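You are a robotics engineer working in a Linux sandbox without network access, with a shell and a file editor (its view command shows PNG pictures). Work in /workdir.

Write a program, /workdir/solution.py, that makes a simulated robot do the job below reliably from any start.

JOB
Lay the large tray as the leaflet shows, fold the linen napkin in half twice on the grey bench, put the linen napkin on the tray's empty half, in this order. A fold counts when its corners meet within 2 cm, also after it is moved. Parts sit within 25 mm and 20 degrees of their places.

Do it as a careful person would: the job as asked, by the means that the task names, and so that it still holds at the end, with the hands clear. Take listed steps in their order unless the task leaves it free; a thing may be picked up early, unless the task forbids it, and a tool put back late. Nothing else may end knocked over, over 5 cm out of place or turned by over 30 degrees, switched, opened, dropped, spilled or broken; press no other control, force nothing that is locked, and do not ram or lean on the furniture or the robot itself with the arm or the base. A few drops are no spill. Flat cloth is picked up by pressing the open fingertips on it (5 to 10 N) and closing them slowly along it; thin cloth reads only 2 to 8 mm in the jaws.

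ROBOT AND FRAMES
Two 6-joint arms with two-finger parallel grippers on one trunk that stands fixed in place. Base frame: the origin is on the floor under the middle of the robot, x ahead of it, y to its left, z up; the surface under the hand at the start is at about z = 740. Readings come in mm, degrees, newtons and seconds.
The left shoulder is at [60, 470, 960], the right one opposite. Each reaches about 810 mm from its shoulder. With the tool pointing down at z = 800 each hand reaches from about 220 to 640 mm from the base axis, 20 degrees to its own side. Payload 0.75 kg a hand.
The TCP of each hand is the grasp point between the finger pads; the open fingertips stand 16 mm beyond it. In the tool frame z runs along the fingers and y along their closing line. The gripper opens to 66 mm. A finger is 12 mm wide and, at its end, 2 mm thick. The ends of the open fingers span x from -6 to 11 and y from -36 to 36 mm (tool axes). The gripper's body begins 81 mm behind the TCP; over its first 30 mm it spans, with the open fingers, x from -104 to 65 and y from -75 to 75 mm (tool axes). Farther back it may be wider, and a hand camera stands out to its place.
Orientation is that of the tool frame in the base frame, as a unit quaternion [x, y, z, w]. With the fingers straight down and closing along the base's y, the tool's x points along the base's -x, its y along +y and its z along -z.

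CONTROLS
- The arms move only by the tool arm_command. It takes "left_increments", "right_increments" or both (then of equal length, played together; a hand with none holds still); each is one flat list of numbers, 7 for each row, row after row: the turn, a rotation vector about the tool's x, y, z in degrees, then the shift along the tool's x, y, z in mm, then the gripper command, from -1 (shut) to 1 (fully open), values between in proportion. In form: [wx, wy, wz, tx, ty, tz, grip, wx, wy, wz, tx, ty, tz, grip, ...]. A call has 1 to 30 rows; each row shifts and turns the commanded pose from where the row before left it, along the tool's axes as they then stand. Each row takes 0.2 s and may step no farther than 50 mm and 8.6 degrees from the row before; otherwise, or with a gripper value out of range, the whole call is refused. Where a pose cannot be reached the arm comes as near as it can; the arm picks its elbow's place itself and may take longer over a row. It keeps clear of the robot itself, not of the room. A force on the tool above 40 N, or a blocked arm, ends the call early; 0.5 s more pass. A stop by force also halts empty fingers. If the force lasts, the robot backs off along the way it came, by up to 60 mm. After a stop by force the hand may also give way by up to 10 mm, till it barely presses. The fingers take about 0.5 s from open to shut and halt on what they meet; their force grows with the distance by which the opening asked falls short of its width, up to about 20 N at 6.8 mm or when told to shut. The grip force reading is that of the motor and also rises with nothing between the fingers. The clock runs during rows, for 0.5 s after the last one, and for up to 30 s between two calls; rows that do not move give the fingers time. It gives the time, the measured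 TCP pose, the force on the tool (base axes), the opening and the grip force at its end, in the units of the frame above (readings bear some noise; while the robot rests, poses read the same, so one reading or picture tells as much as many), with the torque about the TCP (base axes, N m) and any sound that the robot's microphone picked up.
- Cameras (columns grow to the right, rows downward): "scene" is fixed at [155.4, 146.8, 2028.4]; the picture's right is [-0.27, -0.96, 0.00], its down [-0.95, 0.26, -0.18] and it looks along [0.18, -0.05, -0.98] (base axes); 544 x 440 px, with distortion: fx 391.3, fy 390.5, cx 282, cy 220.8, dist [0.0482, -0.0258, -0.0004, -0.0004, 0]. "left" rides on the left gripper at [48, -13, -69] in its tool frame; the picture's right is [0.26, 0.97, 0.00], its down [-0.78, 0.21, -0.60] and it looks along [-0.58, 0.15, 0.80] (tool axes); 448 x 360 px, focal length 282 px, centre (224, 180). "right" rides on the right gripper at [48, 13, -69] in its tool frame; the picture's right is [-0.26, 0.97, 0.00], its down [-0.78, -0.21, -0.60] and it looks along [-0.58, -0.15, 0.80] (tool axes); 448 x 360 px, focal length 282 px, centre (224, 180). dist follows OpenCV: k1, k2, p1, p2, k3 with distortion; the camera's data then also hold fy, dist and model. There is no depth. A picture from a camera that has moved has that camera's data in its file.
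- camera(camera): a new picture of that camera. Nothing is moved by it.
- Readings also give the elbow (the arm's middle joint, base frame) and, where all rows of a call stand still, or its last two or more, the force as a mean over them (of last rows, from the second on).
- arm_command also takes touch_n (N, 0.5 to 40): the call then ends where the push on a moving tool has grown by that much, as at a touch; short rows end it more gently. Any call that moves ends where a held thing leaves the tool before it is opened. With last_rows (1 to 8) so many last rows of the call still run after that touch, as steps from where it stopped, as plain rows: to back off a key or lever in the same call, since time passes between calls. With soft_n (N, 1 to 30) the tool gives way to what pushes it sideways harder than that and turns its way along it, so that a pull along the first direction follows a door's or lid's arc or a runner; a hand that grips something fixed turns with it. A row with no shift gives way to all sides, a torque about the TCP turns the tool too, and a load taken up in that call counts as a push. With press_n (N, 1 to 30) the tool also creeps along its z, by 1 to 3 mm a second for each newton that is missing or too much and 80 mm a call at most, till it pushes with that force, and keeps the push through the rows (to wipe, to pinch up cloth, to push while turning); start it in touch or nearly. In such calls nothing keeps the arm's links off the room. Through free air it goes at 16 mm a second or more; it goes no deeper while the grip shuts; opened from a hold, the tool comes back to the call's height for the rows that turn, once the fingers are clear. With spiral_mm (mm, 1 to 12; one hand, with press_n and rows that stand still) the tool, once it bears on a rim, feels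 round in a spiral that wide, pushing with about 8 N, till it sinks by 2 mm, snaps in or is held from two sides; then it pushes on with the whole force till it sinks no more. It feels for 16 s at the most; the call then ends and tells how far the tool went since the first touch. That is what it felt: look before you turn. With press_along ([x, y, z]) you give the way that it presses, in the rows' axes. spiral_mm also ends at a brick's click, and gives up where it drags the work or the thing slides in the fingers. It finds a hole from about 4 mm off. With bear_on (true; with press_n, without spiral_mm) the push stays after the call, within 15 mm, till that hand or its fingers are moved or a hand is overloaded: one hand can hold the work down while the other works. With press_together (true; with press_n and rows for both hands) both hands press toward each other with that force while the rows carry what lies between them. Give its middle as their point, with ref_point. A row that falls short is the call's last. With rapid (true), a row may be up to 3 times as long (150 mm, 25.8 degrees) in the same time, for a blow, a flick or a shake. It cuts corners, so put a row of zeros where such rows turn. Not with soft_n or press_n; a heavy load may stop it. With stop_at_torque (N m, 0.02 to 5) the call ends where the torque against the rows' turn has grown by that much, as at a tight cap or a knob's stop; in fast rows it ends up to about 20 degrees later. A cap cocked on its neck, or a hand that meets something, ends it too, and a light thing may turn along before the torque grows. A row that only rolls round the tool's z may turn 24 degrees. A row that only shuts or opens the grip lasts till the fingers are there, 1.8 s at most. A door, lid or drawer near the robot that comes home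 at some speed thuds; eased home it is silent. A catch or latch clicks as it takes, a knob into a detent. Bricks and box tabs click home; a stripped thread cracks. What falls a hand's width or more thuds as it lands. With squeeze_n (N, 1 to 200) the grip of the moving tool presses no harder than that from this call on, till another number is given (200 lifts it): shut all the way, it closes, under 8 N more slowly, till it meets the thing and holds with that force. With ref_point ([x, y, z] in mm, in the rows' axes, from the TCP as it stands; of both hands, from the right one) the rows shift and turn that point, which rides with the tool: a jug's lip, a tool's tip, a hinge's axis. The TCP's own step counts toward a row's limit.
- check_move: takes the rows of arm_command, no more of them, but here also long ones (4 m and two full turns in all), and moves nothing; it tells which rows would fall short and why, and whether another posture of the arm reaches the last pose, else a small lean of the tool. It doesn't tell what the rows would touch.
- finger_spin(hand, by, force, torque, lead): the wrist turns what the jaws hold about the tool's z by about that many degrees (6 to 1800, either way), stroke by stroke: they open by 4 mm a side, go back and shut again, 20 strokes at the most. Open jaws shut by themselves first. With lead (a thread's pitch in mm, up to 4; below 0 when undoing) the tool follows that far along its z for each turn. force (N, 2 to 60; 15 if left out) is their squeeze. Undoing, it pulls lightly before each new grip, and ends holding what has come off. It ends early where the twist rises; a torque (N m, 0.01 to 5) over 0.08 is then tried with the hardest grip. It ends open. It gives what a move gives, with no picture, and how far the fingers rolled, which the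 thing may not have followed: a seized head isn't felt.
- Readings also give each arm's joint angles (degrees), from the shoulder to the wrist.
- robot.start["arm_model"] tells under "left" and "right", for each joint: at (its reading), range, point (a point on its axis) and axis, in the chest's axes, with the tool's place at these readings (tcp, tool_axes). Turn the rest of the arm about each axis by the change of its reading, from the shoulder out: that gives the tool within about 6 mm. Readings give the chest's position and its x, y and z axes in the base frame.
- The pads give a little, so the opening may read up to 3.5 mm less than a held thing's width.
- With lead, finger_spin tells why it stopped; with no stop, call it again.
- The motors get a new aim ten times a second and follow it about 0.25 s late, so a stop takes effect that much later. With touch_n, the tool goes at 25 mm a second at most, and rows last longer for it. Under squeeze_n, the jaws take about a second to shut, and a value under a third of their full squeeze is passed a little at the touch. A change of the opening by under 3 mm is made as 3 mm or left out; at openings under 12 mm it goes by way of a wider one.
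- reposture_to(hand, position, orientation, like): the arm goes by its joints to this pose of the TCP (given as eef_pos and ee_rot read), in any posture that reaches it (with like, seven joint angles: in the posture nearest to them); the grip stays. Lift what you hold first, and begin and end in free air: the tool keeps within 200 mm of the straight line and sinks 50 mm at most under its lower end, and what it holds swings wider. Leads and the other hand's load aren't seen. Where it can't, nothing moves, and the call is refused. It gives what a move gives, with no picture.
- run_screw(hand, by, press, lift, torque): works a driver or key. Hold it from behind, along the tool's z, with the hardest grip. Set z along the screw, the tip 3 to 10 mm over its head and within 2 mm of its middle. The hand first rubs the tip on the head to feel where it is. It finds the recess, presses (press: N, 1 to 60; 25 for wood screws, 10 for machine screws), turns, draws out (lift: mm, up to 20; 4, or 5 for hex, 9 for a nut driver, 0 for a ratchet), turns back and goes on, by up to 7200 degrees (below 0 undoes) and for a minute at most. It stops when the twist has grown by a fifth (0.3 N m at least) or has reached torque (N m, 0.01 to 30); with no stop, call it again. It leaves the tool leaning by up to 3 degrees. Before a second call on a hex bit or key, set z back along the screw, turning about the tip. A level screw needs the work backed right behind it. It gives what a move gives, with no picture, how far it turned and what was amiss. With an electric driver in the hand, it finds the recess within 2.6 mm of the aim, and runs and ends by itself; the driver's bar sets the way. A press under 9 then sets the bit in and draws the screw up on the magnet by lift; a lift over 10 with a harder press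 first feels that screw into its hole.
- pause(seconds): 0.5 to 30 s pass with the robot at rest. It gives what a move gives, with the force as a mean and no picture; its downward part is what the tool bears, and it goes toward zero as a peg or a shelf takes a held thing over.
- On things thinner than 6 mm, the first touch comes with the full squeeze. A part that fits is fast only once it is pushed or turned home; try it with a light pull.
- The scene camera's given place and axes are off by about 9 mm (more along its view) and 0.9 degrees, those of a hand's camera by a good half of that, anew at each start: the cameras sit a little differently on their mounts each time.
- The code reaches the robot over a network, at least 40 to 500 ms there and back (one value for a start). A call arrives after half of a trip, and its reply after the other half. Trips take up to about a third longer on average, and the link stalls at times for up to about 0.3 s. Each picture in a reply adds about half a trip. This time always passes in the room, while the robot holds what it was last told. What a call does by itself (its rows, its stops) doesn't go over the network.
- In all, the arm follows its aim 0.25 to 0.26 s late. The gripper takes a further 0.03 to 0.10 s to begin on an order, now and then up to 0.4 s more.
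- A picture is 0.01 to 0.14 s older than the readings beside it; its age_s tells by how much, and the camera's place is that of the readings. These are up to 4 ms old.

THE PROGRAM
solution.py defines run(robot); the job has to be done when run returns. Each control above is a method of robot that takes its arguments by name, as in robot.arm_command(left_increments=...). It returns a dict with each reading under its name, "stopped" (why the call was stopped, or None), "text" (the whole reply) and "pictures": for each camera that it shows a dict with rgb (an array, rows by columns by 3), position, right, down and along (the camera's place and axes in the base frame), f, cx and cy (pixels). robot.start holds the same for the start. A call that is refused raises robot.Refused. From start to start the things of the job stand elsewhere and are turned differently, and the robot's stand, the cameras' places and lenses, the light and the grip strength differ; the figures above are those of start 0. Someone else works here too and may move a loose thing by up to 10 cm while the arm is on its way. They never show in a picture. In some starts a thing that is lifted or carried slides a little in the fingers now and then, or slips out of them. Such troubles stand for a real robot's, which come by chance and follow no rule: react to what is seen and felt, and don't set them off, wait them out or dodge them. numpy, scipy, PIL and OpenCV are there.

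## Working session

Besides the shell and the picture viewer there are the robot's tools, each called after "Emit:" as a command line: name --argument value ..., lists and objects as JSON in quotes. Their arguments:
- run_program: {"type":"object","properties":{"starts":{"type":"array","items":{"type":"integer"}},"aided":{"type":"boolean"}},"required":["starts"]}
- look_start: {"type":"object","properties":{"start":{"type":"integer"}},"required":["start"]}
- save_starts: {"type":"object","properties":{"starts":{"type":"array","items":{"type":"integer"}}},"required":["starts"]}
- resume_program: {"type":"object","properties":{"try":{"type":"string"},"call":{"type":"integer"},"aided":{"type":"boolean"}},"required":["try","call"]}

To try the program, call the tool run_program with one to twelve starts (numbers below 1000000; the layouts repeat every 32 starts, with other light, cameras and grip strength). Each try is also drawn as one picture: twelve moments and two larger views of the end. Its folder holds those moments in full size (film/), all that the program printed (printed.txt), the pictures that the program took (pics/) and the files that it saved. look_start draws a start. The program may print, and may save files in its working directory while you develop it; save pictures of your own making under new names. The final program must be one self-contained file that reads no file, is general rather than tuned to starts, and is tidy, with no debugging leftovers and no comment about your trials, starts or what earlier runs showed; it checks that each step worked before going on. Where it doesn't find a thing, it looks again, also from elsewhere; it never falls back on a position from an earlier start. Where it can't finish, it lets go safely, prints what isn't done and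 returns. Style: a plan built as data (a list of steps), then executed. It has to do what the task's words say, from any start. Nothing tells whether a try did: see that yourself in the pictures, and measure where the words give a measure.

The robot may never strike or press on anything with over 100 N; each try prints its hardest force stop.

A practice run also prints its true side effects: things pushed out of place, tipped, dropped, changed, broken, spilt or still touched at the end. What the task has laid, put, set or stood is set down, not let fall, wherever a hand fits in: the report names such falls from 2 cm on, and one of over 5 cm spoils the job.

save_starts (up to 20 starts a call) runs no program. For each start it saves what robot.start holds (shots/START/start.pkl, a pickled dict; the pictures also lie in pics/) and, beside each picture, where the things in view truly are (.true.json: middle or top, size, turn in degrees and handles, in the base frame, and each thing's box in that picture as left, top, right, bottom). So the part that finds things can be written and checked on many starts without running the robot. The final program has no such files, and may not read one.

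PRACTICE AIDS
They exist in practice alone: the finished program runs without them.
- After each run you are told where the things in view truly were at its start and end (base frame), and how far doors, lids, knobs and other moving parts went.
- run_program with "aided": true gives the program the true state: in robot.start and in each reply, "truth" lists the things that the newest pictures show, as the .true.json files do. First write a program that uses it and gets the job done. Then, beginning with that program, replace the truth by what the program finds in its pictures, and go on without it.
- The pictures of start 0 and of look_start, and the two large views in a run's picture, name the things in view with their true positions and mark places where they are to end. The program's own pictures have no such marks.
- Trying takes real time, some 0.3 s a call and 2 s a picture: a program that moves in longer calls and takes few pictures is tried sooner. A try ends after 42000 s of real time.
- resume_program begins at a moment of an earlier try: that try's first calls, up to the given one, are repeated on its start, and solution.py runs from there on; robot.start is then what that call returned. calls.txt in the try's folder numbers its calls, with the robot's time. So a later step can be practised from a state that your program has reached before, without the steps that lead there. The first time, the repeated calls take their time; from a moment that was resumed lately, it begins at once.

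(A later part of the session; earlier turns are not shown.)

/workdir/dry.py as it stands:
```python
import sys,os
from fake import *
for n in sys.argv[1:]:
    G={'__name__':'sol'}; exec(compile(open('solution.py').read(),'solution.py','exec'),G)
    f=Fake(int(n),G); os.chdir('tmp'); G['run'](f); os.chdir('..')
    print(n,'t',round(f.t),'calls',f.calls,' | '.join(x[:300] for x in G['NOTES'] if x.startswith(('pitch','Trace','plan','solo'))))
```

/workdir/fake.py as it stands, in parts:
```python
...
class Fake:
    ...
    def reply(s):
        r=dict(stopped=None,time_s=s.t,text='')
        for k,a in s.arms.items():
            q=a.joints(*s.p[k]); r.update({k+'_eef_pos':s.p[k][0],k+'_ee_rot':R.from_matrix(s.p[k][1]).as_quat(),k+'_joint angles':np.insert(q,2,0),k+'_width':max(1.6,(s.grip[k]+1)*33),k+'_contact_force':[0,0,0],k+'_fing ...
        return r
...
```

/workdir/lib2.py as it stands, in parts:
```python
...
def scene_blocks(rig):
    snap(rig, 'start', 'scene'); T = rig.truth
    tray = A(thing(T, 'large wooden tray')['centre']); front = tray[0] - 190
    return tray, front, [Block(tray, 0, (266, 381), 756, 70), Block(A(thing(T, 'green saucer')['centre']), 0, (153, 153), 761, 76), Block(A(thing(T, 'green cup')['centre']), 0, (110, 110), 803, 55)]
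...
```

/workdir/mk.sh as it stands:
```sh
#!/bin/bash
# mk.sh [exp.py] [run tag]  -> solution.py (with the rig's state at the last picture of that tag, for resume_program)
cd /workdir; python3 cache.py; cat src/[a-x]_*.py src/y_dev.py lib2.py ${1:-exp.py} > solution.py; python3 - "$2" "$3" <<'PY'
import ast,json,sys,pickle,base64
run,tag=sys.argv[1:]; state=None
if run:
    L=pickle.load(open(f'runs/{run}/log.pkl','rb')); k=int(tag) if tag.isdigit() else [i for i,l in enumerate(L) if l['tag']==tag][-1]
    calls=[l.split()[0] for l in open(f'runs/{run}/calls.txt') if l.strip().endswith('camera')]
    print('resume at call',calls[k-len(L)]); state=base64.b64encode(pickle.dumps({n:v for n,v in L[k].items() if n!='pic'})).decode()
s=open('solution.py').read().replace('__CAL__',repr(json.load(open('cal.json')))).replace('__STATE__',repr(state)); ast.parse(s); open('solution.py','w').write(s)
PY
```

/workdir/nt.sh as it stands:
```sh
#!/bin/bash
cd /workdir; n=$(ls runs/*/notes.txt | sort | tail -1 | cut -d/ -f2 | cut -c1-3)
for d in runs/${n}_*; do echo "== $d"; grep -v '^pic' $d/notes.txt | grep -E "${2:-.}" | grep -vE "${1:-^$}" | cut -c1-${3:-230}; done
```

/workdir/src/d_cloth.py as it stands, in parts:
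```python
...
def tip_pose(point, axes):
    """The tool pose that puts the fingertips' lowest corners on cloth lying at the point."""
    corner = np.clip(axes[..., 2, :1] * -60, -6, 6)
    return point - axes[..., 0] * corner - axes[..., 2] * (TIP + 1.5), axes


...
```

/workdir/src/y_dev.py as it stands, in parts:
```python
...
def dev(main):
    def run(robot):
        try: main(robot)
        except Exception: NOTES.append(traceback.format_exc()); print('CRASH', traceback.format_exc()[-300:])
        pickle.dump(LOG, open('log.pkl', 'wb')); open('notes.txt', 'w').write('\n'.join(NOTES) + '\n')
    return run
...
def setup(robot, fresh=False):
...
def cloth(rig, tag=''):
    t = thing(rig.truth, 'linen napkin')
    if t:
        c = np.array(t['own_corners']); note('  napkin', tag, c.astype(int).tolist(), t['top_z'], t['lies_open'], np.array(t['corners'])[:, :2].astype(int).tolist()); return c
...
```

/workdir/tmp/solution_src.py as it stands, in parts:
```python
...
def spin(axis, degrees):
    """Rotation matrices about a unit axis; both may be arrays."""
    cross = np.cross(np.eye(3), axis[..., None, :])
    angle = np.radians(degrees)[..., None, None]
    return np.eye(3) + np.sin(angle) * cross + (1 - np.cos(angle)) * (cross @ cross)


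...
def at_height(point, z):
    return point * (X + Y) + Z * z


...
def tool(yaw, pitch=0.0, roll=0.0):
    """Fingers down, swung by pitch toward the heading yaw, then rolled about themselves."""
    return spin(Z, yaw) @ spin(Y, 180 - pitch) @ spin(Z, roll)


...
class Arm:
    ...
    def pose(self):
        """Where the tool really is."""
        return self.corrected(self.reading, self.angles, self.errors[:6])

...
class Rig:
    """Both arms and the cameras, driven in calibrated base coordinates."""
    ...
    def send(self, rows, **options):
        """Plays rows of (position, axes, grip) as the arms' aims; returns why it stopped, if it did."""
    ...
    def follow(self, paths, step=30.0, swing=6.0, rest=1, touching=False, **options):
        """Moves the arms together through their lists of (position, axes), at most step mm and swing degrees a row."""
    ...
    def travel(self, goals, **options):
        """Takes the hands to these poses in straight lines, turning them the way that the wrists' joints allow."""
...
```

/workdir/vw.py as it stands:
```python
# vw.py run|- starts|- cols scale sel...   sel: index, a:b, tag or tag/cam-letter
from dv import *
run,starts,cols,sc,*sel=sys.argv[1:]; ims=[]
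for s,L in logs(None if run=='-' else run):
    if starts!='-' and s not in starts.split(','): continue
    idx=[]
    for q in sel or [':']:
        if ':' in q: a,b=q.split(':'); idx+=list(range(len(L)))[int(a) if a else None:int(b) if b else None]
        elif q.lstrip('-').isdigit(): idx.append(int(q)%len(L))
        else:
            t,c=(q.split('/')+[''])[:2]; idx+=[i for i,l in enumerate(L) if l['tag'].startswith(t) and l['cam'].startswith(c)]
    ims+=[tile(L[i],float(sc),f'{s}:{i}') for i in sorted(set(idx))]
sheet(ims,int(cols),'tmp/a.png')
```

Emit:
run_program --starts '[0,1,32,33,64,65,96,97,128,129,161,193]' --aided true

```text
start 0: the program ran to its end; ended at 37 s after 21 calls; force stops 0; side effects: none; picture: runs/024_start0/film.png
truly, at the start (base frame, mm): green saucer middle [326.0, 265.0, 751.0], turned -85.0 degrees; green cup middle [639.0, 252.0, 771.0], turned 117.0 degrees; sugar sachet middle [566.0, -303.0, 781.0], turned -78.0 degrees; linen napkin middle [400.0, -50.0, 740.0], its own corners [[255.0, 85.0, 740.0], [265.0, -195.0, 740.0], [545.0, -185.0, 740.0], [535.0, 95.0, 740.0]], 100% lying open; grey bench top [560.0, -150.0, 740.0], turned -90.0 degrees; tray's empty half top [390.0, -332.0, 748.0], turned -90.0 degrees; microwave timer dial middle [550.0, 827.0, 1007.0], turned to 0.0 degrees (shut 0.0, open 300.0); large wooden tray middle [390.0, -415.0, 748.0], turned -90.0 degrees; sugar holder middle [566.0, -303.0, 752.0], turned -78.0 degrees; leaflet middle [737.0, -483.0, 873.0], turned -98.0 degrees
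truly, at the end (base frame, mm): green saucer middle [326.0, 265.0, 751.0], turned -85.0 degrees; green cup middle [639.0, 252.0, 771.0], turned 117.0 degrees; sugar sachet middle [566.0, -303.0, 781.0], turned -78.0 degrees; linen napkin middle [319.0, -19.0, 743.0], its own corners [[156.0, 59.0, 732.0], [278.0, -192.0, 740.0], [424.0, -128.0, 748.0], [268.0, 89.0, 746.0]], 71% lying open; grey bench top [560.0, -150.0, 740.0], turned -90.0 degrees; tray's empty half top [390.0, -332.0, 748.0], turned -90.0 degrees; large wooden tray middle [390.0, -415.0, 748.0], turned -90.0 degrees; sugar holder middle [566.0, -303.0, 752.0], turned -78.0 degrees
truly, parts that move: microwave timer dial turns from 0 (shut) to 300 (open) degrees: 0 at the start, 0 to 0 on the way, 0 at the end
CRASH Traceback (most recent call last):
  File "solution.py", line 594, in run
    try: main(robot)
         ~~~~^^^^^^^
  File "solution.py", line 692, in run
    if worst < 1: raise Trouble('turn')
                  ^^^^^^^^^^^^^^^^^^^^^
<run_path>.Trouble: turn

start 1: the program ran to its end; ended at 100 s after 56 calls; force stops 0; side effects: none; picture: runs/024_start1/film.png
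truly, at the start (base frame, mm): green saucer middle [337.0, 254.0, 751.0], turned -117.0 degrees; green cup middle [594.0, 213.0, 771.0], turned 32.0 degrees; sugar sachet middle [635.0, -357.0, 781.0], turned -95.0 degrees; linen napkin middle [450.0, -50.0, 740.0], its own corners [[305.0, 85.0, 740.0], [315.0, -195.0, 740.0], [595.0, -185.0, 740.0], [585.0, 95.0, 740.0]], 100% lying open; grey bench top [610.0, -150.0, 740.0], turned -90.0 degrees; tray's empty half top [440.0, -332.0, 748.0], turned -90.0 degrees; microwave timer dial middle [600.0, 827.0, 1007.0], turned to 0.0 degrees (shut 0.0, open 300.0); microwave power dial middle [600.0, 827.0, 1104.0], turned to 180.0 degrees (shut 0.0, open 180.0); large wooden tray middle [440.0, -415.0, 748.0], turned -90.0 degrees; sugar holder middle [635.0, -357.0, 752.0], turned -95.0 degrees; leaflet middle [806.0, -377.0, 873.0], turned -96.0 degrees
truly, at the end (base frame, mm): green saucer middle [337.0, 254.0, 751.0], turned -117.0 degrees; green cup middle [594.0, 213.0, 771.0], turned 32.0 degrees; sugar sachet middle [635.0, -357.0, 781.0], turned -95.0 degrees; linen napkin middle [291.0, -104.0, 747.0], its own corners [[245.0, -237.0, 740.0], [360.0, -128.0, 754.0], [246.0, -68.0, 754.0], [232.0, -98.0, 751.0]], 37% lying open; grey bench top [610.0, -150.0, 740.0], turned -90.0 degrees; tray's empty half top [440.0, -332.0, 748.0], turned -90.0 degrees; large wooden tray middle [440.0, -415.0, 748.0], turned -90.0 degrees; sugar holder middle [635.0, -357.0, 752.0], turned -95.0 degrees
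truly, parts that move: microwave timer dial turns from 0 (shut) to 300 (open) degrees: 0 at the start, 0 to 0 on the way, 0 at the end; microwave power dial turns from 0 (shut) to 180 (open) degrees: 180 at the start, 180 to 180 on the way, 180 at the end

start 32: the program ran to its end; ended at 91 s after 57 calls; force stops 0; side effects: none; picture: runs/024_start32/film.png
truly, at the start (base frame, mm): green saucer middle [326.0, 265.0, 751.0], turned -85.0 degrees; green cup middle [639.0, 252.0, 771.0], turned 117.0 degrees; sugar sachet middle [566.0, -303.0, 781.0], turned -78.0 degrees; linen napkin middle [400.0, -50.0, 740.0], its own corners [[255.0, 85.0, 740.0], [265.0, -195.0, 740.0], [545.0, -185.0, 740.0], [535.0, 95.0, 740.0]], 100% lying open; grey bench top [560.0, -150.0, 740.0], turned -90.0 degrees; tray's empty half top [390.0, -332.0, 748.0], turned -90.0 degrees; microwave timer dial middle [550.0, 827.0, 1007.0], turned to 0.0 degrees (shut 0.0, open 300.0); large wooden tray middle [390.0, -415.0, 748.0], turned -90.0 degrees; microwave power dial middle [550.0, 827.0, 1104.0], turned to 180.0 degrees (shut 0.0, open 180.0); sugar holder middle [566.0, -303.0, 752.0], turned -78.0 degrees; leaflet middle [737.0, -483.0, 873.0], turned -98.0 degrees
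truly, at the end (base frame, mm): green saucer middle [326.0, 265.0, 751.0], turned -85.0 degrees; green cup middle [639.0, 252.0, 771.0], turned 117.0 degrees; sugar sachet middle [566.0, -303.0, 781.0], turned -78.0 degrees; linen napkin middle [297.0, -55.0, 747.0], its own corners [[244.0, -137.0, 740.0], [272.0, -110.0, 755.0], [250.0, -77.0, 769.0], [228.0, -91.0, 744.0]], 20% lying open; grey bench top [560.0, -150.0, 740.0], turned -90.0 degrees; tray's empty half top [390.0, -332.0, 748.0], turned -90.0 degrees; large wooden tray middle [390.0, -415.0, 748.0], turned -90.0 degrees; sugar holder middle [566.0, -303.0, 752.0], turned -78.0 degrees
truly, parts that move: microwave timer dial turns from 0 (shut) to 300 (open) degrees: 0 at the start, 0 to 0 on the way, 0 at the end; microwave power dial turns from 0 (shut) to 180 (open) degrees: 180 at the start, 180 to 180 on the way, 180 at the end

start 33: the program ran to its end; ended at 97 s after 56 calls; force stops 0; side effects: none; picture: runs/024_start33/film.png
truly, at the start (base frame, mm): green saucer middle [337.0, 254.0, 751.0], turned -117.0 degrees; green cup middle [594.0, 213.0, 771.0], turned 32.0 degrees; sugar sachet middle [635.0, -357.0, 781.0], turned -95.0 degrees; linen napkin middle [450.0, -50.0, 740.0], its own corners [[305.0, 85.0, 740.0], [315.0, -195.0, 740.0], [595.0, -185.0, 740.0], [585.0, 95.0, 740.0]], 100% lying open; grey bench top [610.0, -150.0, 740.0], turned -90.0 degrees; tray's empty half top [440.0, -332.0, 748.0], turned -90.0 degrees; large wooden tray middle [440.0, -415.0, 748.0], turned -90.0 degrees; sugar holder middle [635.0, -357.0, 752.0], turned -95.0 degrees; leaflet middle [806.0, -377.0, 873.0], turned -96.0 degrees
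truly, at the end (base frame, mm): green saucer middle [337.0, 254.0, 751.0], turned -117.0 degrees; green cup middle [594.0, 213.0, 771.0], turned 32.0 degrees; sugar sachet middle [635.0, -357.0, 781.0], turned -95.0 degrees; linen napkin middle [286.0, -99.0, 741.0], its own corners [[221.0, -93.0, 658.0], [260.0, -135.0, 756.0], [291.0, -69.0, 742.0], [204.0, -67.0, 689.0]], 23% lying open; grey bench top [610.0, -150.0, 740.0], turned -90.0 degrees; tray's empty half top [440.0, -332.0, 748.0], turned -90.0 degrees; large wooden tray middle [440.0, -415.0, 748.0], turned -90.0 degrees; sugar holder middle [635.0, -357.0, 752.0], turned -95.0 degrees

start 64: the program ran to its end; ended at 41 s after 28 calls; force stops 0; side effects: linen napkin is still touched; picture: runs/024_start64/film.png
truly, at the start (base frame, mm): green saucer middle [326.0, 265.0, 751.0], turned -85.0 degrees; green cup middle [639.0, 252.0, 771.0], turned 117.0 degrees; sugar sachet middle [566.0, -303.0, 781.0], turned -78.0 degrees; linen napkin middle [400.0, -50.0, 740.0], its own corners [[255.0, 85.0, 740.0], [265.0, -195.0, 740.0], [545.0, -185.0, 740.0], [535.0, 95.0, 740.0]], 100% lying open; grey bench top [560.0, -150.0, 740.0], turned -90.0 degrees; tray's empty half top [390.0, -332.0, 748.0], turned -90.0 degrees; microwave timer dial middle [550.0, 827.0, 1007.0], turned to 0.0 degrees (shut 0.0, open 300.0); large wooden tray middle [390.0, -415.0, 748.0], turned -90.0 degrees
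truly, at the end (base frame, mm): green saucer middle [326.0, 265.0, 751.0], turned -85.0 degrees; green cup middle [639.0, 252.0, 771.0], turned 117.0 degrees; sugar sachet middle [566.0, -303.0, 781.0], turned -78.0 degrees; linen napkin middle [412.0, -51.0, 741.0], its own corners [[268.0, 84.0, 740.0], [279.0, -196.0, 740.0], [524.0, -183.0, 741.0], [524.0, 86.0, 741.0]], 97% lying open; tray's empty half top [390.0, -332.0, 748.0], turned -90.0 degrees; sugar holder middle [566.0, -303.0, 752.0], turned -78.0 degrees; large wooden tray middle [390.0, -415.0, 748.0], turned -90.0 degrees; leaflet middle [737.0, -483.0, 873.0], turned -98.0 degrees
truly, parts that move: microwave timer dial turns from 0 (shut) to 300 (open) degrees: 0 at the start, 0 to 0 on the way, 0 at the end
CRASH lip(rig, 'f1', *m1(c), blocks, s, bias, 10, high, m1))
             ~~~~^^^^^^^^^^^^^^^^^^^^^^^^^^^^^^^^^^^^^^^^^^^^^^^^^^
  File "solution.py", line 657, in flip
    if len(held) < 2: raise Trouble('missed twice')
                      ^^^^^^^^^^^^^^^^^^^^^^^^^^^^^
<run_path>.Trouble: missed twice

start 65: the program ran to its end; ended at 104 s after 65 calls; force stops 0; side effects: none; picture: runs/024_start65/film.png
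truly, at the start (base frame, mm): green saucer middle [337.0, 254.0, 751.0], turned -117.0 degrees; green cup middle [594.0, 213.0, 771.0], turned 32.0 degrees; sugar sachet middle [635.0, -357.0, 781.0], turned -95.0 degrees; linen napkin middle [450.0, -50.0, 740.0], its own corners [[305.0, 85.0, 740.0], [315.0, -195.0, 740.0], [595.0, -185.0, 740.0], [585.0, 95.0, 740.0]], 100% lying open; grey bench top [610.0, -150.0, 740.0], turned -90.0 degrees; tray's empty half top [440.0, -332.0, 748.0], turned -90.0 degrees; large wooden tray middle [440.0, -415.0, 748.0], turned -90.0 degrees; sugar holder middle [635.0, -357.0, 752.0], turned -95.0 degrees
truly, at the end (base frame, mm): green saucer middle [337.0, 254.0, 751.0], turned -117.0 degrees; green cup middle [594.0, 213.0, 771.0], turned 32.0 degrees; sugar sachet middle [635.0, -357.0, 781.0], turned -95.0 degrees; linen napkin middle [316.0, -64.0, 749.0], its own corners [[258.0, -146.0, 753.0], [286.0, -119.0, 759.0], [280.0, -87.0, 779.0], [254.0, -110.0, 753.0]], 21% lying open; grey bench top [610.0, -150.0, 740.0], turned -90.0 degrees; tray's empty half top [440.0, -332.0, 748.0], turned -90.0 degrees; large wooden tray middle [440.0, -415.0, 748.0], turned -90.0 degrees; sugar holder middle [635.0, -357.0, 752.0], turned -95.0 degrees

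start 96: the program ran to its end; ended at 102 s after 48 calls; force stops 0; side effects: none; picture: runs/024_start96/film.png
truly, at the start (base frame, mm): green saucer middle [326.0, 265.0, 751.0], turned -85.0 degrees; green cup middle [639.0, 252.0, 771.0], turned 117.0 degrees; sugar sachet middle [566.0, -303.0, 781.0], turned -78.0 degrees; linen napkin middle [400.0, -50.0, 740.0], its own corners [[255.0, 85.0, 740.0], [265.0, -195.0, 740.0], [545.0, -185.0, 740.0], [535.0, 95.0, 740.0]], 100% lying open; grey bench top [560.0, -150.0, 740.0], turned -90.0 degrees; tray's empty half top [390.0, -332.0, 748.0], turned -90.0 degrees; large wooden tray middle [390.0, -415.0, 748.0], turned -90.0 degrees; sugar holder middle [566.0, -303.0, 752.0], turned -78.0 degrees
truly, at the end (base frame, mm): green saucer middle [326.0, 265.0, 751.0], turned -85.0 degrees; green cup middle [639.0, 252.0, 771.0], turned 117.0 degrees; sugar sachet middle [566.0, -303.0, 781.0], turned -78.0 degrees; linen napkin middle [290.0, -77.0, 747.0], its own corners [[276.0, -227.0, 742.0], [288.0, -139.0, 741.0], [253.0, -75.0, 741.0], [191.0, -83.0, 746.0]], 37% lying open; grey bench top [560.0, -150.0, 740.0], turned -90.0 degrees; tray's empty half top [390.0, -332.0, 748.0], turned -90.0 degrees; large wooden tray middle [390.0, -415.0, 748.0], turned -90.0 degrees; sugar holder middle [566.0, -303.0, 752.0], turned -78.0 degrees

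start 97: the program ran to its end; ended at 98 s after 65 calls; force stops 0; side effects: none; picture: runs/024_start97/film.png
truly, at the start (base frame, mm): green saucer middle [337.0, 254.0, 751.0], turned -117.0 degrees; green cup middle [594.0, 213.0, 771.0], turned 32.0 degrees; sugar sachet middle [635.0, -357.0, 781.0], turned -95.0 degrees; linen napkin middle [450.0, -50.0, 740.0], its own corners [[305.0, 85.0, 740.0], [315.0, -195.0, 740.0], [595.0, -185.0, 740.0], [585.0, 95.0, 740.0]], 100% lying open; grey bench top [610.0, -150.0, 740.0], turned -90.0 degrees; tray's empty half top [440.0, -332.0, 748.0], turned -90.0 degrees
truly, at the end (base frame, mm): green saucer middle [337.0, 254.0, 751.0], turned -117.0 degrees; green cup middle [594.0, 213.0, 771.0], turned 32.0 degrees; sugar sachet middle [635.0, -357.0, 781.0], turned -95.0 degrees; linen napkin middle [325.0, -47.0, 749.0], its own corners [[288.0, -141.0, 743.0], [314.0, -101.0, 760.0], [334.0, -62.0, 759.0], [280.0, -85.0, 754.0]], 20% lying open; grey bench top [610.0, -150.0, 740.0], turned -90.0 degrees; tray's empty half top [440.0, -332.0, 748.0], turned -90.0 degrees; large wooden tray middle [440.0, -415.0, 748.0], turned -90.0 degrees; sugar holder middle [635.0, -357.0, 752.0], turned -95.0 degrees

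start 128: the program ran to its end; ended at 94 s after 57 calls; force stops 0; side effects: none; picture: runs/024_start128/film.png
truly, at the start (base frame, mm): green saucer middle [326.0, 265.0, 751.0], turned -85.0 degrees; green cup middle [639.0, 252.0, 771.0], turned 117.0 degrees; sugar sachet middle [566.0, -303.0, 781.0], turned -78.0 degrees; linen napkin middle [400.0, -50.0, 740.0], its own corners [[255.0, 85.0, 740.0], [265.0, -195.0, 740.0], [545.0, -185.0, 740.0], [535.0, 95.0, 740.0]], 100% lying open; grey bench top [560.0, -150.0, 740.0], turned -90.0 degrees; tray's empty half top [390.0, -332.0, 748.0], turned -90.0 degrees; large wooden tray middle [390.0, -415.0, 748.0], turned -90.0 degrees
truly, at the end (base frame, mm): green saucer middle [326.0, 265.0, 751.0], turned -85.0 degrees; green cup middle [639.0, 252.0, 771.0], turned 117.0 degrees; sugar sachet middle [566.0, -303.0, 781.0], turned -78.0 degrees; linen napkin middle [304.0, -48.0, 748.0], its own corners [[273.0, -141.0, 747.0], [284.0, -119.0, 742.0], [275.0, -70.0, 791.0], [261.0, -112.0, 748.0]], 20% lying open; grey bench top [560.0, -150.0, 740.0], turned -90.0 degrees; tray's empty half top [390.0, -332.0, 748.0], turned -90.0 degrees; large wooden tray middle [390.0, -415.0, 748.0], turned -90.0 degrees; sugar holder middle [566.0, -303.0, 752.0], turned -78.0 degrees

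start 129: the program ran to its end; ended at 64 s after 46 calls; force stops 1, the hardest at 46 N; side effects: none; picture: runs/024_start129/film.png
truly, at the start (base frame, mm): green saucer middle [337.0, 254.0, 751.0], turned -117.0 degrees; green cup middle [594.0, 213.0, 771.0], turned 32.0 degrees; sugar sachet middle [635.0, -357.0, 781.0], turned -95.0 degrees; linen napkin middle [450.0, -50.0, 740.0], its own corners [[305.0, 85.0, 740.0], [315.0, -195.0, 740.0], [595.0, -185.0, 740.0], [585.0, 95.0, 740.0]], 100% lying open; grey bench top [610.0, -150.0, 740.0], turned -90.0 degrees; tray's empty half top [440.0, -332.0, 748.0], turned -90.0 degrees; large wooden tray middle [440.0, -415.0, 748.0], turned -90.0 degrees; sugar holder middle [635.0, -357.0, 752.0], turned -95.0 degrees
truly, at the end (base frame, mm): green saucer middle [337.0, 254.0, 751.0], turned -117.0 degrees; green cup middle [594.0, 213.0, 771.0], turned 32.0 degrees; sugar sachet middle [635.0, -357.0, 781.0], turned -95.0 degrees; linen napkin middle [336.0, -71.0, 740.0], its own corners [[310.0, 111.0, 740.0], [218.0, -122.0, 662.0], [278.0, -175.0, 752.0], [464.0, 14.0, 740.0]], 70% lying open; grey bench top [610.0, -150.0, 740.0], turned -90.0 degrees; tray's empty half top [440.0, -332.0, 748.0], turned -90.0 degrees; large wooden tray middle [440.0, -415.0, 748.0], turned -90.0 degrees; sugar holder middle [635.0, -357.0, 752.0], turned -95.0 degrees
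CRASH n
    try: main(robot)
         ~~~~^^^^^^^
  File "solution.py", line 699, in run
    c = flip(rig, 'f2', *m2(c), blocks, s, bias, 14, high + 1.5, m2)
  File "solution.py", line 646, in flip
    if worst < 2: raise Trouble('reach')
                  ^^^^^^^^^^^^^^^^^^^^^^
<run_path>.Trouble: reach

start 161: the program ran to its end; ended at 95 s after 56 calls; force stops 0; side effects: none; picture: runs/024_start161/film.png
truly, at the start (base frame, mm): green saucer middle [337.0, 254.0, 751.0], turned -117.0 degrees; green cup middle [594.0, 213.0, 771.0], turned 32.0 degrees; sugar sachet middle [635.0, -357.0, 781.0], turned -95.0 degrees; linen napkin middle [450.0, -50.0, 740.0], its own corners [[305.0, 85.0, 740.0], [315.0, -195.0, 740.0], [595.0, -185.0, 740.0], [585.0, 95.0, 740.0]], 100% lying open; grey bench top [610.0, -150.0, 740.0], turned -90.0 degrees; tray's empty half top [440.0, -332.0, 748.0], turned -90.0 degrees; large wooden tray middle [440.0, -415.0, 748.0], turned -90.0 degrees; sugar holder middle [635.0, -357.0, 752.0], turned -95.0 degrees
truly, at the end (base frame, mm): green saucer middle [337.0, 254.0, 751.0], turned -117.0 degrees; green cup middle [594.0, 213.0, 771.0], turned 32.0 degrees; sugar sachet middle [635.0, -357.0, 781.0], turned -95.0 degrees; linen napkin middle [303.0, -47.0, 748.0], its own corners [[250.0, -135.0, 740.0], [283.0, -94.0, 762.0], [272.0, -77.0, 754.0], [242.0, -88.0, 746.0]], 20% lying open; grey bench top [610.0, -150.0, 740.0], turned -90.0 degrees; tray's empty half top [440.0, -332.0, 748.0], turned -90.0 degrees; large wooden tray middle [440.0, -415.0, 748.0], turned -90.0 degrees; sugar holder middle [635.0, -357.0, 752.0], turned -95.0 degrees

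start 193: the program ran to its end; ended at 124 s after 65 calls; force stops 0; side effects: none; picture: runs/024_start193/film.png
truly, at the start (base frame, mm): green saucer middle [337.0, 254.0, 751.0], turned -117.0 degrees; green cup middle [594.0, 213.0, 771.0], turned 32.0 degrees; sugar sachet middle [635.0, -357.0, 781.0], turned -95.0 degrees; linen napkin middle [450.0, -50.0, 740.0], its own corners [[305.0, 85.0, 740.0], [315.0, -195.0, 740.0], [595.0, -185.0, 740.0], [585.0, 95.0, 740.0]], 100% lying open; grey bench top [610.0, -150.0, 740.0], turned -90.0 degrees; tray's empty half top [440.0, -332.0, 748.0], turned -90.0 degrees
truly, at the end (base frame, mm): green saucer middle [337.0, 254.0, 751.0], turned -117.0 degrees; green cup middle [594.0, 213.0, 771.0], turned 32.0 degrees; sugar sachet middle [635.0, -357.0, 781.0], turned -95.0 degrees; linen napkin middle [343.0, -59.0, 750.0], its own corners [[250.0, -126.0, 743.0], [335.0, -118.0, 741.0], [292.0, -71.0, 743.0], [273.0, -103.0, 749.0]], 23% lying open; grey bench top [610.0, -150.0, 740.0], turned -90.0 degrees; tray's empty half top [440.0, -332.0, 748.0], turned -90.0 degrees; large wooden tray middle [440.0, -415.0, 748.0], turned -90.0 degrees; sugar holder middle [635.0, -357.0, 752.0], turned -95.0 degrees
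```

```bash
cd /workdir && ./nt.sh '^$' 'variant|RESULT|Error|Trouble|Refused|REL' 200 | sed -E 's/ None//; s/REL //; s/RESULT //' | tr -s ' ' | sed 's/\[ /[/g'
```

```text
== runs/024_start0
variant 30 1.5 4 100 40 5
f1 held [1.6, 4.2] [array([9, -5]), array([4, 3])]
up [1.3, 0.0] corner-tip [-1 7] [-14 -3] target-tip [267 23] [262 5]
across 2.04
f1 top-end [24 11] [-124 -42] under moved [84 -35] [-34 9] [111 -30] [-2 5] mismatch [-113 26] [-148 -59] 0.71
 if worst < 1: raise Trouble('turn')
<run_path>.Trouble: turn
== runs/024_start1
variant 30 3 4 90 15 8
slid [5 -1 0] [280 280 280 280]
f1 held [2.4, 1.5] [array([4, 1]), array([6, 2])]
up [1.8, 0.0] corner-tip [0 9] [-15 -5] target-tip [265 14] [261 7]
across 1.85
f1 top-end [25 6] [-158 -83] under moved [54 -57] [-43 11] [50 -58] [-15 10] mismatch [-51 56] [-169 -104] 0.66
turned [-18 -29] 11 width 106 length 280 255 mismatch [23 139] [-9 178] 0.67
f2 held [2.0, 1.5] [array([5, -6]), array([6, 1])]
up [2.0, 1.5] corner-tip [-11 13] [-12 8] target-tip [250 18] [253 16]
across 2.04
f2 top-end [-18 62] [-18 -29] under moved [16 -9] [16 9] [32 -14] [32 14] mismatch [-76 56] [-76 -56] 0.37
spread 170 [[-26, -104], [89, 5], [-25, 65], [-39, 35]]
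== runs/024_start128
variant 30 1.5 5.5 90 15 5
f1 held [1.1, 0.0] [array([5, -8]), array([8, 3])]
moved [-12 0 0]
again 1.6
up [0.5, 1.6] corner-tip [-1 6] [0 8] target-tip [255 12] [240 15]
across 3.13
f1 top-end [9 5] [-7 5] under moved [-3 1] [25 -2] [14 0] [22 0] mismatch [-31 -12] [-55 -3] 0.52
turned [-7 -14] 2 width 113 length 244 260 mismatch [2 32] [17 53] 0.39
f2 held [2.0, 1.1] [array([9, -6]), array([8, 6])]
up [2.0, 1.1] corner-tip [-17 28] [-17 -2] target-tip [244 33] [243 6]
across 2.0
f2 top-end [18 28] [18 10] under moved [1 -22] [1 22] [5 -23] [5 23] mismatch [-14 32] [-14 -32] 0.2
spread 84 [[0, -30], [11, -8], [2, 40], [-12, -2]]
== runs/024_start129
variant 30 3 5.5 100 40 5
slid [3 0 0] [280 280 280 280]
f1 held [0.0, 1.5] [array([3, 0]), array([5, 2])]
moved [5 -4 0]
again 33.5
up [0.0, 1.0] corner-tip [-32 -16] [-2 8] target-tip [251 3] [270 17]
across 1.84
f1 top-end [-174 -80] [2 5] under moved [-46 11] [44 -59] [-46 11] [43 -59] mismatch [-154 -97] [-67 52] 0.71
turned [-33 -32] -123 width 113 length 251 265 mismatch [154 -97] [60 -53] 0.7
 if worst < 2: raise Trouble('reach')
<run_path>.Trouble: reach
== runs/024_start161
variant 38 1.5 5.5 90 15 8
slid [6 0 0] [280 280 278 280]
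f1 held [1.5, 1.5] [array([4, -5]), array([4, 6])]
up [1.5, 1.5] corner-tip [0 11] [0 9] target-tip [241 23] [247 8]
across 1.93
f1 top-end [4 11] [13 10] under moved [8 0] [4 0] [18 0] [3 0] mismatch [-48 -3] [-24 -5] 0.52
turned [2 -2] 2 width 102 length 264 263 mismatch [3 47] [3 29] 0.37
f2 held [1.7, 1.7] [array([5, -6]), array([8, 5])]
up [1.7, 1.7] corner-tip [-10 12] [-8 9] target-tip [240 26] [244 12]
across 2.08
f2 top-end [39 27] [39 10] under moved [6 -14] [6 14] [37 -17] [37 17] mismatch [-32 25] [-32 -25] 0.2
spread 64 [[-12, -36], [21, 4], [10, 22], [-20, 10]]
== runs/024_start193
variant 38 3 5.5 90 15 5
slid [5 0 0] [280 280 280 280]
f1 held [0.0, 1.4] [array([3, 1]), array([9, 2])]
moved [-4 -5 0]
again 33.8
up [1.4, 0.7] corner-tip [0 6] [0 12] target-tip [252 11] [259 13]
across 2.15
f1 top-end [26 -16] [-10 12] under moved [2 0] [2 0] [20 -9] [3 8] mismatch [-28 -18] [-47 -7] 0.52
turned [-3 -11] 3 width 103 length 253 255 mismatch [19 22] [19 54] 0.38
f2 held [1.4, 3.2] [array([8, -4]), array([9, 3])]
up [1.4, 1.4] corner-tip [-28 17] [-26 5] target-tip [250 22] [252 13]
across 2.03
f2 top-end [-13 29] [-13 3] under moved [6 -5] [6 5] [6 -5] [6 5] mismatch [-53 17] [-53 -17] 0.23
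spread 85 [[-38, -22], [48, -14], [4, 34], [-14, 2]]
== runs/024_start32
variant 38 1.5 4 90 15 5
f1 held [1.5, 0.0] [array([4, -3]), array([3, 2])]
moved [-22 2 0]
again 1.9
up [1.5, 1.9] corner-tip [-3 7] [0 8] target-tip [249 6] [228 20]
across 2.66
f1 top-end [16 7] [38 4] under moved [-5 0] [25 -2] [23 -1] [51 -1] mismatch [-41 -3] [-47 -7] 0.52
turned [-9 -13] 1 width 98 length 258 263 mismatch [-3 47] [2 53] 0.38
f2 held [1.9, 1.5] [array([5, -4]), array([7, 4])]
up [1.9, 1.1] corner-tip [-25 23] [-21 -2] target-tip [244 22] [246 13]
across 2.04
f2 top-end [39 27] [39 7] under moved [5 -7] [5 7] [30 -10] [30 10] mismatch [-25 20] [-25 -20] 0.2
spread 67 [[-4, -33], [24, -6], [2, 27], [-20, 13]]
== runs/024_start33
variant 38 3 4 100 40 5
slid [3 0 0] [281 280 279 280]
f1 held [18.1, 16.2] [array([8, -1]), array([8, 0])] stopped in row 11 (right hand): the held thing left the tool; the commanded pose is now the measured one
up [0.9, 1.7] corner-tip [-1 8] [-1 8] target-tip [252 7] [247 14]
across 1.95
f1 top-end [18 8] [13 -1] under moved [3 -1] [4 1] [29 -4] [2 2] mismatch [-45 2] [-23 -12] 0.53
turned [-2 -10] 4 width 110 length 250 248 mismatch [6 39] [5 38] 0.36
f2 held [1.4, 0.9] [array([8, -6]), array([8, 5])]
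up [0.5, 0.8] corner-tip [-23 17] [-22 7] target-tip [242 -2] [242 41]
across 2.0
f2 top-end [33 55] [33 -18] under moved [68 62] [68 -62] [60 61] [60 -61] mismatch [-62 -26] [-62 26] 0.23
spread 114 [[-23, -2], [16, -44], [47, 22], [-40, 24]]
== runs/024_start64
variant 30 3 7 90 15 8
f1 held [0.0, 0.0] [array([7, -1]), array([6, 0])]
moved [-9 -4 0]
again 0.0
moved [-17 2 0]
again 1.5
 if len(held) < 2: raise Trouble('missed twice')
<run_path>.Trouble: missed twice
== runs/024_start65
variant 30 1.5 7 90 15 5
slid [4 0 0] [280 280 280 280]
f1 held [0.0, 1.5] [array([5, -4]), array([6, 4])]
moved [5 -5 0]
again 29.8
up [1.5, 1.5] corner-tip [-2 7] [-2 10] target-tip [258 18] [265 9]
across 1.87
f1 top-end [2 7] [0 10] under moved [8 1] [7 -1] [12 0] [6 0] mismatch [-36 -5] [-32 -3] 0.53
turned [3 -11] 2 width 100 length 252 262 mismatch [3 34] [13 45] 0.38
f2 held [1.5, 1.5] [array([6, -11]), array([6, 7])]
up [1.5, 1.5] corner-tip [-26 20] [-26 6] target-tip [248 21] [248 24]
across 2.0
f2 top-end [22 32] [22 11] under moved [13 -13] [13 13] [24 -16] [24 16] mismatch [-28 24] [-28 -24] 0.21
spread 68 [[-12, -30], [16, -4], [10, 28], [-16, 6]]
== runs/024_start96
variant 38 3 7 100 40 5
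f1 held [1.4, 1.4] [array([9, -4]), array([6, 1])]
up [0.0, 0.7] corner-tip [-24 -3] [0 7] target-tip [228 43] [267 -20]
across 1.05
f1 top-end [-107 -51] [15 13] under moved [-25 2] [62 -31] [15 1] [76 -18] mismatch [-156 -66] [-95 20] 0.67
turned [4 -12] 5 width 102 length 276 270 mismatch [-9 151] [-7 73] 0.55
f2 held [1.4, 2.2] [array([9, -6]), array([8, 5])]
up [1.4, 1.1] corner-tip [-24 22] [-26 4] target-tip [259 25] [259 14]
across 2.0
f2 top-end [39 26] [39 11] under moved [42 -21] [42 21] [47 -38] [47 38] mismatch [-41 44] [-41 -44] 0.37
spread 167 [[24, -96], [36, -8], [1, 56], [-61, 48]]
== runs/024_start97
variant 38 1.5 7 90 15 8
slid [8 0 0] [280 280 278 280]
f1 held [0.0, 1.2] [array([1, 0]), array([4, 5])]
moved [-3 -5 0]
again 45.2
up [1.6, 1.2] corner-tip [-1 8] [-1 8] target-tip [230 27] [243 3]
across 2.08
f1 top-end [0 7] [-8 7] under moved [21 2] [-5 -3] [25 1] [-6 -3] mismatch [-59 -8] [-36 -5] 0.52
turned [1 -11] 3 width 103 length 250 253 mismatch [9 56] [13 42] 0.39
f2 held [1.8, 1.6] [array([7, -8]), array([6, 2])]
up [1.8, 1.6] corner-tip [-35 30] [-35 -8] target-tip [226 37] [226 1]
across 2.0
f2 top-end [1 34] [1 3] under moved [6 -11] [6 11] [9 -17] [9 17] mismatch [-42 29] [-42 -29] 0.2
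spread 93 [[-16, -44], [10, -4], [30, 35], [-24, 12]]
```

```bash
cd /workdir; python3 vw.py 024 161,32,65,97,128,33 4 0.7 f1end turned
```

```text
(no output)
```

View /workdir/tmp/a.png

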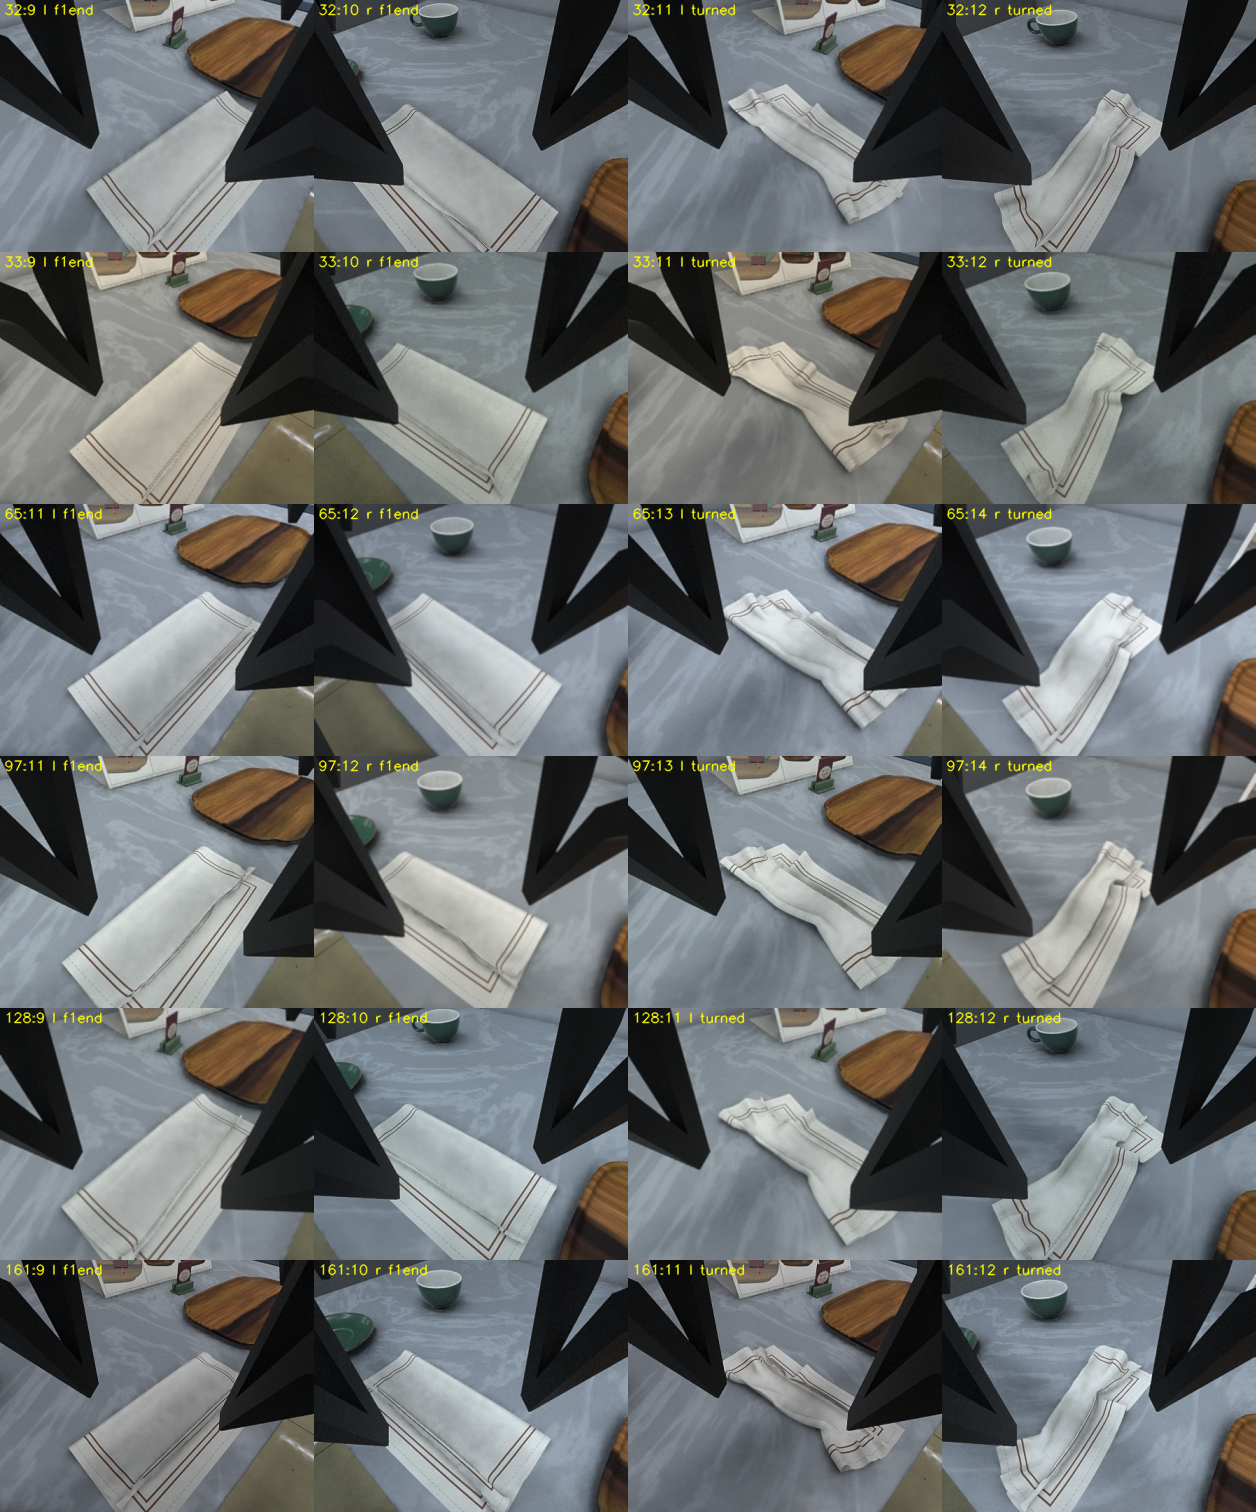

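```bash
cd /workdir
cp exp.py exp24.py
cat >> src/y_dev.py <<'EOF'
CALLS = []
_send = Rig.send
def _logged(self, rows, **options):
    before = {a.name: a.aim for a in self.arms}; out = _send(self, rows, **options)
    CALLS.append(dict(tag=TAG[0], options=options, reply={k: v for k, v in self.reply.items() if k not in ('pictures', 'text', 'truth')}, arms={a.name: copy.deepcopy(a.__dict__) for a in self.arms}, moved=[a.name for a in rows]))
    return out
Rig.send = _logged
EOF
sed -i "s|pickle.dump(LOG, open('log.pkl', 'wb'));|pickle.dump(LOG, open('log.pkl', 'wb')); pickle.dump(CALLS, open('calls.pkl', 'wb'));|" src/y_dev.py
cat > exp.py <<'EOF'
@dev
def run(robot):
    rig = setup(robot); n = rig.start_no
    tray, front, blocks = scene_blocks(rig)
    spots = {0: ((600, 60), (600, -150)), 32: ((240, 130), (240, -130))}
    for a in rig.arms: a.grip = 40 / 33 - 1
    c = at_height(cloth(rig), 740).mean(0)
    for pitch in (10, 30):
        poses = {a: tip_pose(c + Y * a.side * 110, tool(-90 * a.side, pitch)) for a in rig.arms}
        rig.travel({a: (p + Z * 60, m) for a, (p, m) in poses.items()})
        TAG[0] = 'down%d' % pitch
        for h in (30, 12, 6, 3, 0, -4, -8, -12, -16):
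            rig.follow({a: [(p + Z * h, m)] for a, (p, m) in poses.items()}, step=8 if h < 20 else 20, touching=h < 5, rest=2)
        base = {a: a.aim for a in rig.arms}; TAG[0] = 'rock%d' % pitch
        for ang in (1, 2, 3, 4, 2, 0, -1, -2, -3, -4, -2, 0):
            rig.send({a: [(p + m[:, 2] * 16 - spin(Y, ang) @ m[:, 2] * 16, spin(Y, ang) @ m, a.grip)] * 3 for a, (p, m) in base.items()})
        TAG[0] = ''
        rig.follow({a: [(a.pose[0] + Z * 60, a.pose[1])] for a in rig.arms})
EOF
./mk.sh && python3 dry.py 0 | cut -c1-300
```

```text
0 t 56 calls 46 
```

Emit:
run_program --starts '[0,9,11]' --aided true

```text
start 0: the program ran to its end; ended at 65 s after 47 calls; force stops 0; side effects: none; picture: runs/025_start0/film.png
truly, at the start (base frame, mm): green saucer middle [326.0, 265.0, 751.0], turned -85.0 degrees; green cup middle [639.0, 252.0, 771.0], turned 117.0 degrees; sugar sachet middle [566.0, -303.0, 781.0], turned -78.0 degrees; linen napkin middle [400.0, -50.0, 740.0], its own corners [[255.0, 85.0, 740.0], [265.0, -195.0, 740.0], [545.0, -185.0, 740.0], [535.0, 95.0, 740.0]], 100% lying open; grey bench top [560.0, -150.0, 740.0], turned -90.0 degrees; tray's empty half top [390.0, -332.0, 748.0], turned -90.0 degrees; microwave timer dial middle [550.0, 827.0, 1007.0], turned to 0.0 degrees (shut 0.0, open 300.0); large wooden tray middle [390.0, -415.0, 748.0], turned -90.0 degrees; sugar holder middle [566.0, -303.0, 752.0], turned -78.0 degrees; leaflet middle [737.0, -483.0, 873.0], turned -98.0 degrees
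truly, at the end (base frame, mm): green saucer middle [326.0, 265.0, 751.0], turned -85.0 degrees; green cup middle [639.0, 252.0, 771.0], turned 117.0 degrees; sugar sachet middle [566.0, -303.0, 781.0], turned -78.0 degrees; linen napkin middle [403.0, -56.0, 741.0], its own corners [[258.0, 78.0, 740.0], [276.0, -202.0, 740.0], [543.0, -191.0, 740.0], [536.0, 89.0, 740.0]], 100% lying open; grey bench top [560.0, -150.0, 740.0], turned -90.0 degrees; tray's empty half top [390.0, -332.0, 748.0], turned -90.0 degrees; sugar holder middle [566.0, -303.0, 752.0], turned -78.0 degrees; large wooden tray middle [390.0, -415.0, 748.0], turned -90.0 degrees
truly, parts that move: microwave timer dial turns from 0 (shut) to 300 (open) degrees: 0 at the start, 0 to 0 on the way, 0 at the end

start 9: the program ran to its end; ended at 1 s after 1 calls; force stops 0; side effects: none; picture: runs/025_start9/film.png
truly, at the start (base frame, mm): green saucer middle [356.0, 323.0, 751.0], turned -86.0 degrees; green cup middle [665.0, 180.0, 771.0], turned -74.0 degrees; sugar sachet middle [629.0, -223.0, 781.0], turned -75.0 degrees; linen napkin middle [442.0, 42.0, 740.0], its own corners [[290.0, 168.0, 740.0], [316.0, -110.0, 740.0], [594.0, -84.0, 740.0], [568.0, 194.0, 740.0]], 100% lying open; grey bench top [610.0, -50.0, 740.0], turned -90.0 degrees; tray's empty half top [440.0, -232.0, 748.0], turned -90.0 degrees
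truly, at the end (base frame, mm): green saucer middle [356.0, 323.0, 751.0], turned -86.0 degrees; green cup middle [665.0, 180.0, 771.0], turned -74.0 degrees; sugar sachet middle [629.0, -223.0, 781.0], turned -75.0 degrees; linen napkin middle [442.0, 42.0, 740.0], its own corners [[290.0, 168.0, 740.0], [316.0, -110.0, 740.0], [594.0, -84.0, 740.0], [568.0, 194.0, 740.0]], 100% lying open; grey bench top [610.0, -50.0, 740.0], turned -90.0 degrees; tray's empty half top [440.0, -232.0, 748.0], turned -90.0 degrees
CRASH  blocks = scene_blocks(rig)
                          ~~~~~~~~~~~~^^^^^
  File "solution.py", line 637, in scene_blocks
    tray = A(thing(T, 'large wooden tray')['centre']); front = tray[0] - 190
             ~~~~~~~~~~~~~~~~~~~~~~~~~~~~~^^^^^^^^^^
TypeError: 'NoneType' object is not subscriptable

start 11: the program ran to its end; ended at 61 s after 47 calls; force stops 0; side effects: none; picture: runs/025_start11/film.png
truly, at the start (base frame, mm): green saucer middle [400.0, 396.0, 751.0], turned -84.0 degrees; green cup middle [582.0, 274.0, 771.0], turned -81.0 degrees; sugar sachet middle [566.0, -218.0, 781.0], turned -94.0 degrees; linen napkin middle [386.0, 16.0, 740.0], its own corners [[239.0, 148.0, 740.0], [254.0, -131.0, 740.0], [533.0, -116.0, 740.0], [518.0, 163.0, 740.0]], 100% lying open; grey bench top [560.0, -100.0, 740.0], turned -90.0 degrees; tray's empty half top [390.0, -282.0, 748.0], turned -90.0 degrees; sugar holder middle [566.0, -218.0, 752.0], turned -94.0 degrees; large wooden tray middle [390.0, -365.0, 748.0], turned -90.0 degrees; leaflet middle [733.0, -239.0, 873.0], turned -95.0 degrees
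truly, at the end (base frame, mm): green saucer middle [400.0, 396.0, 751.0], turned -84.0 degrees; green cup middle [582.0, 274.0, 771.0], turned -81.0 degrees; sugar sachet middle [566.0, -218.0, 781.0], turned -94.0 degrees; linen napkin middle [395.0, 13.0, 741.0], its own corners [[249.0, 145.0, 740.0], [268.0, -135.0, 740.0], [540.0, -120.0, 740.0], [524.0, 160.0, 740.0]], 100% lying open; grey bench top [560.0, -100.0, 740.0], turned -90.0 degrees; tray's empty half top [390.0, -282.0, 748.0], turned -90.0 degrees; sugar holder middle [566.0, -218.0, 752.0], turned -94.0 degrees; large wooden tray middle [390.0, -365.0, 748.0], turned -90.0 degrees; leaflet middle [733.0, -239.0, 873.0], turned -95.0 degrees
```

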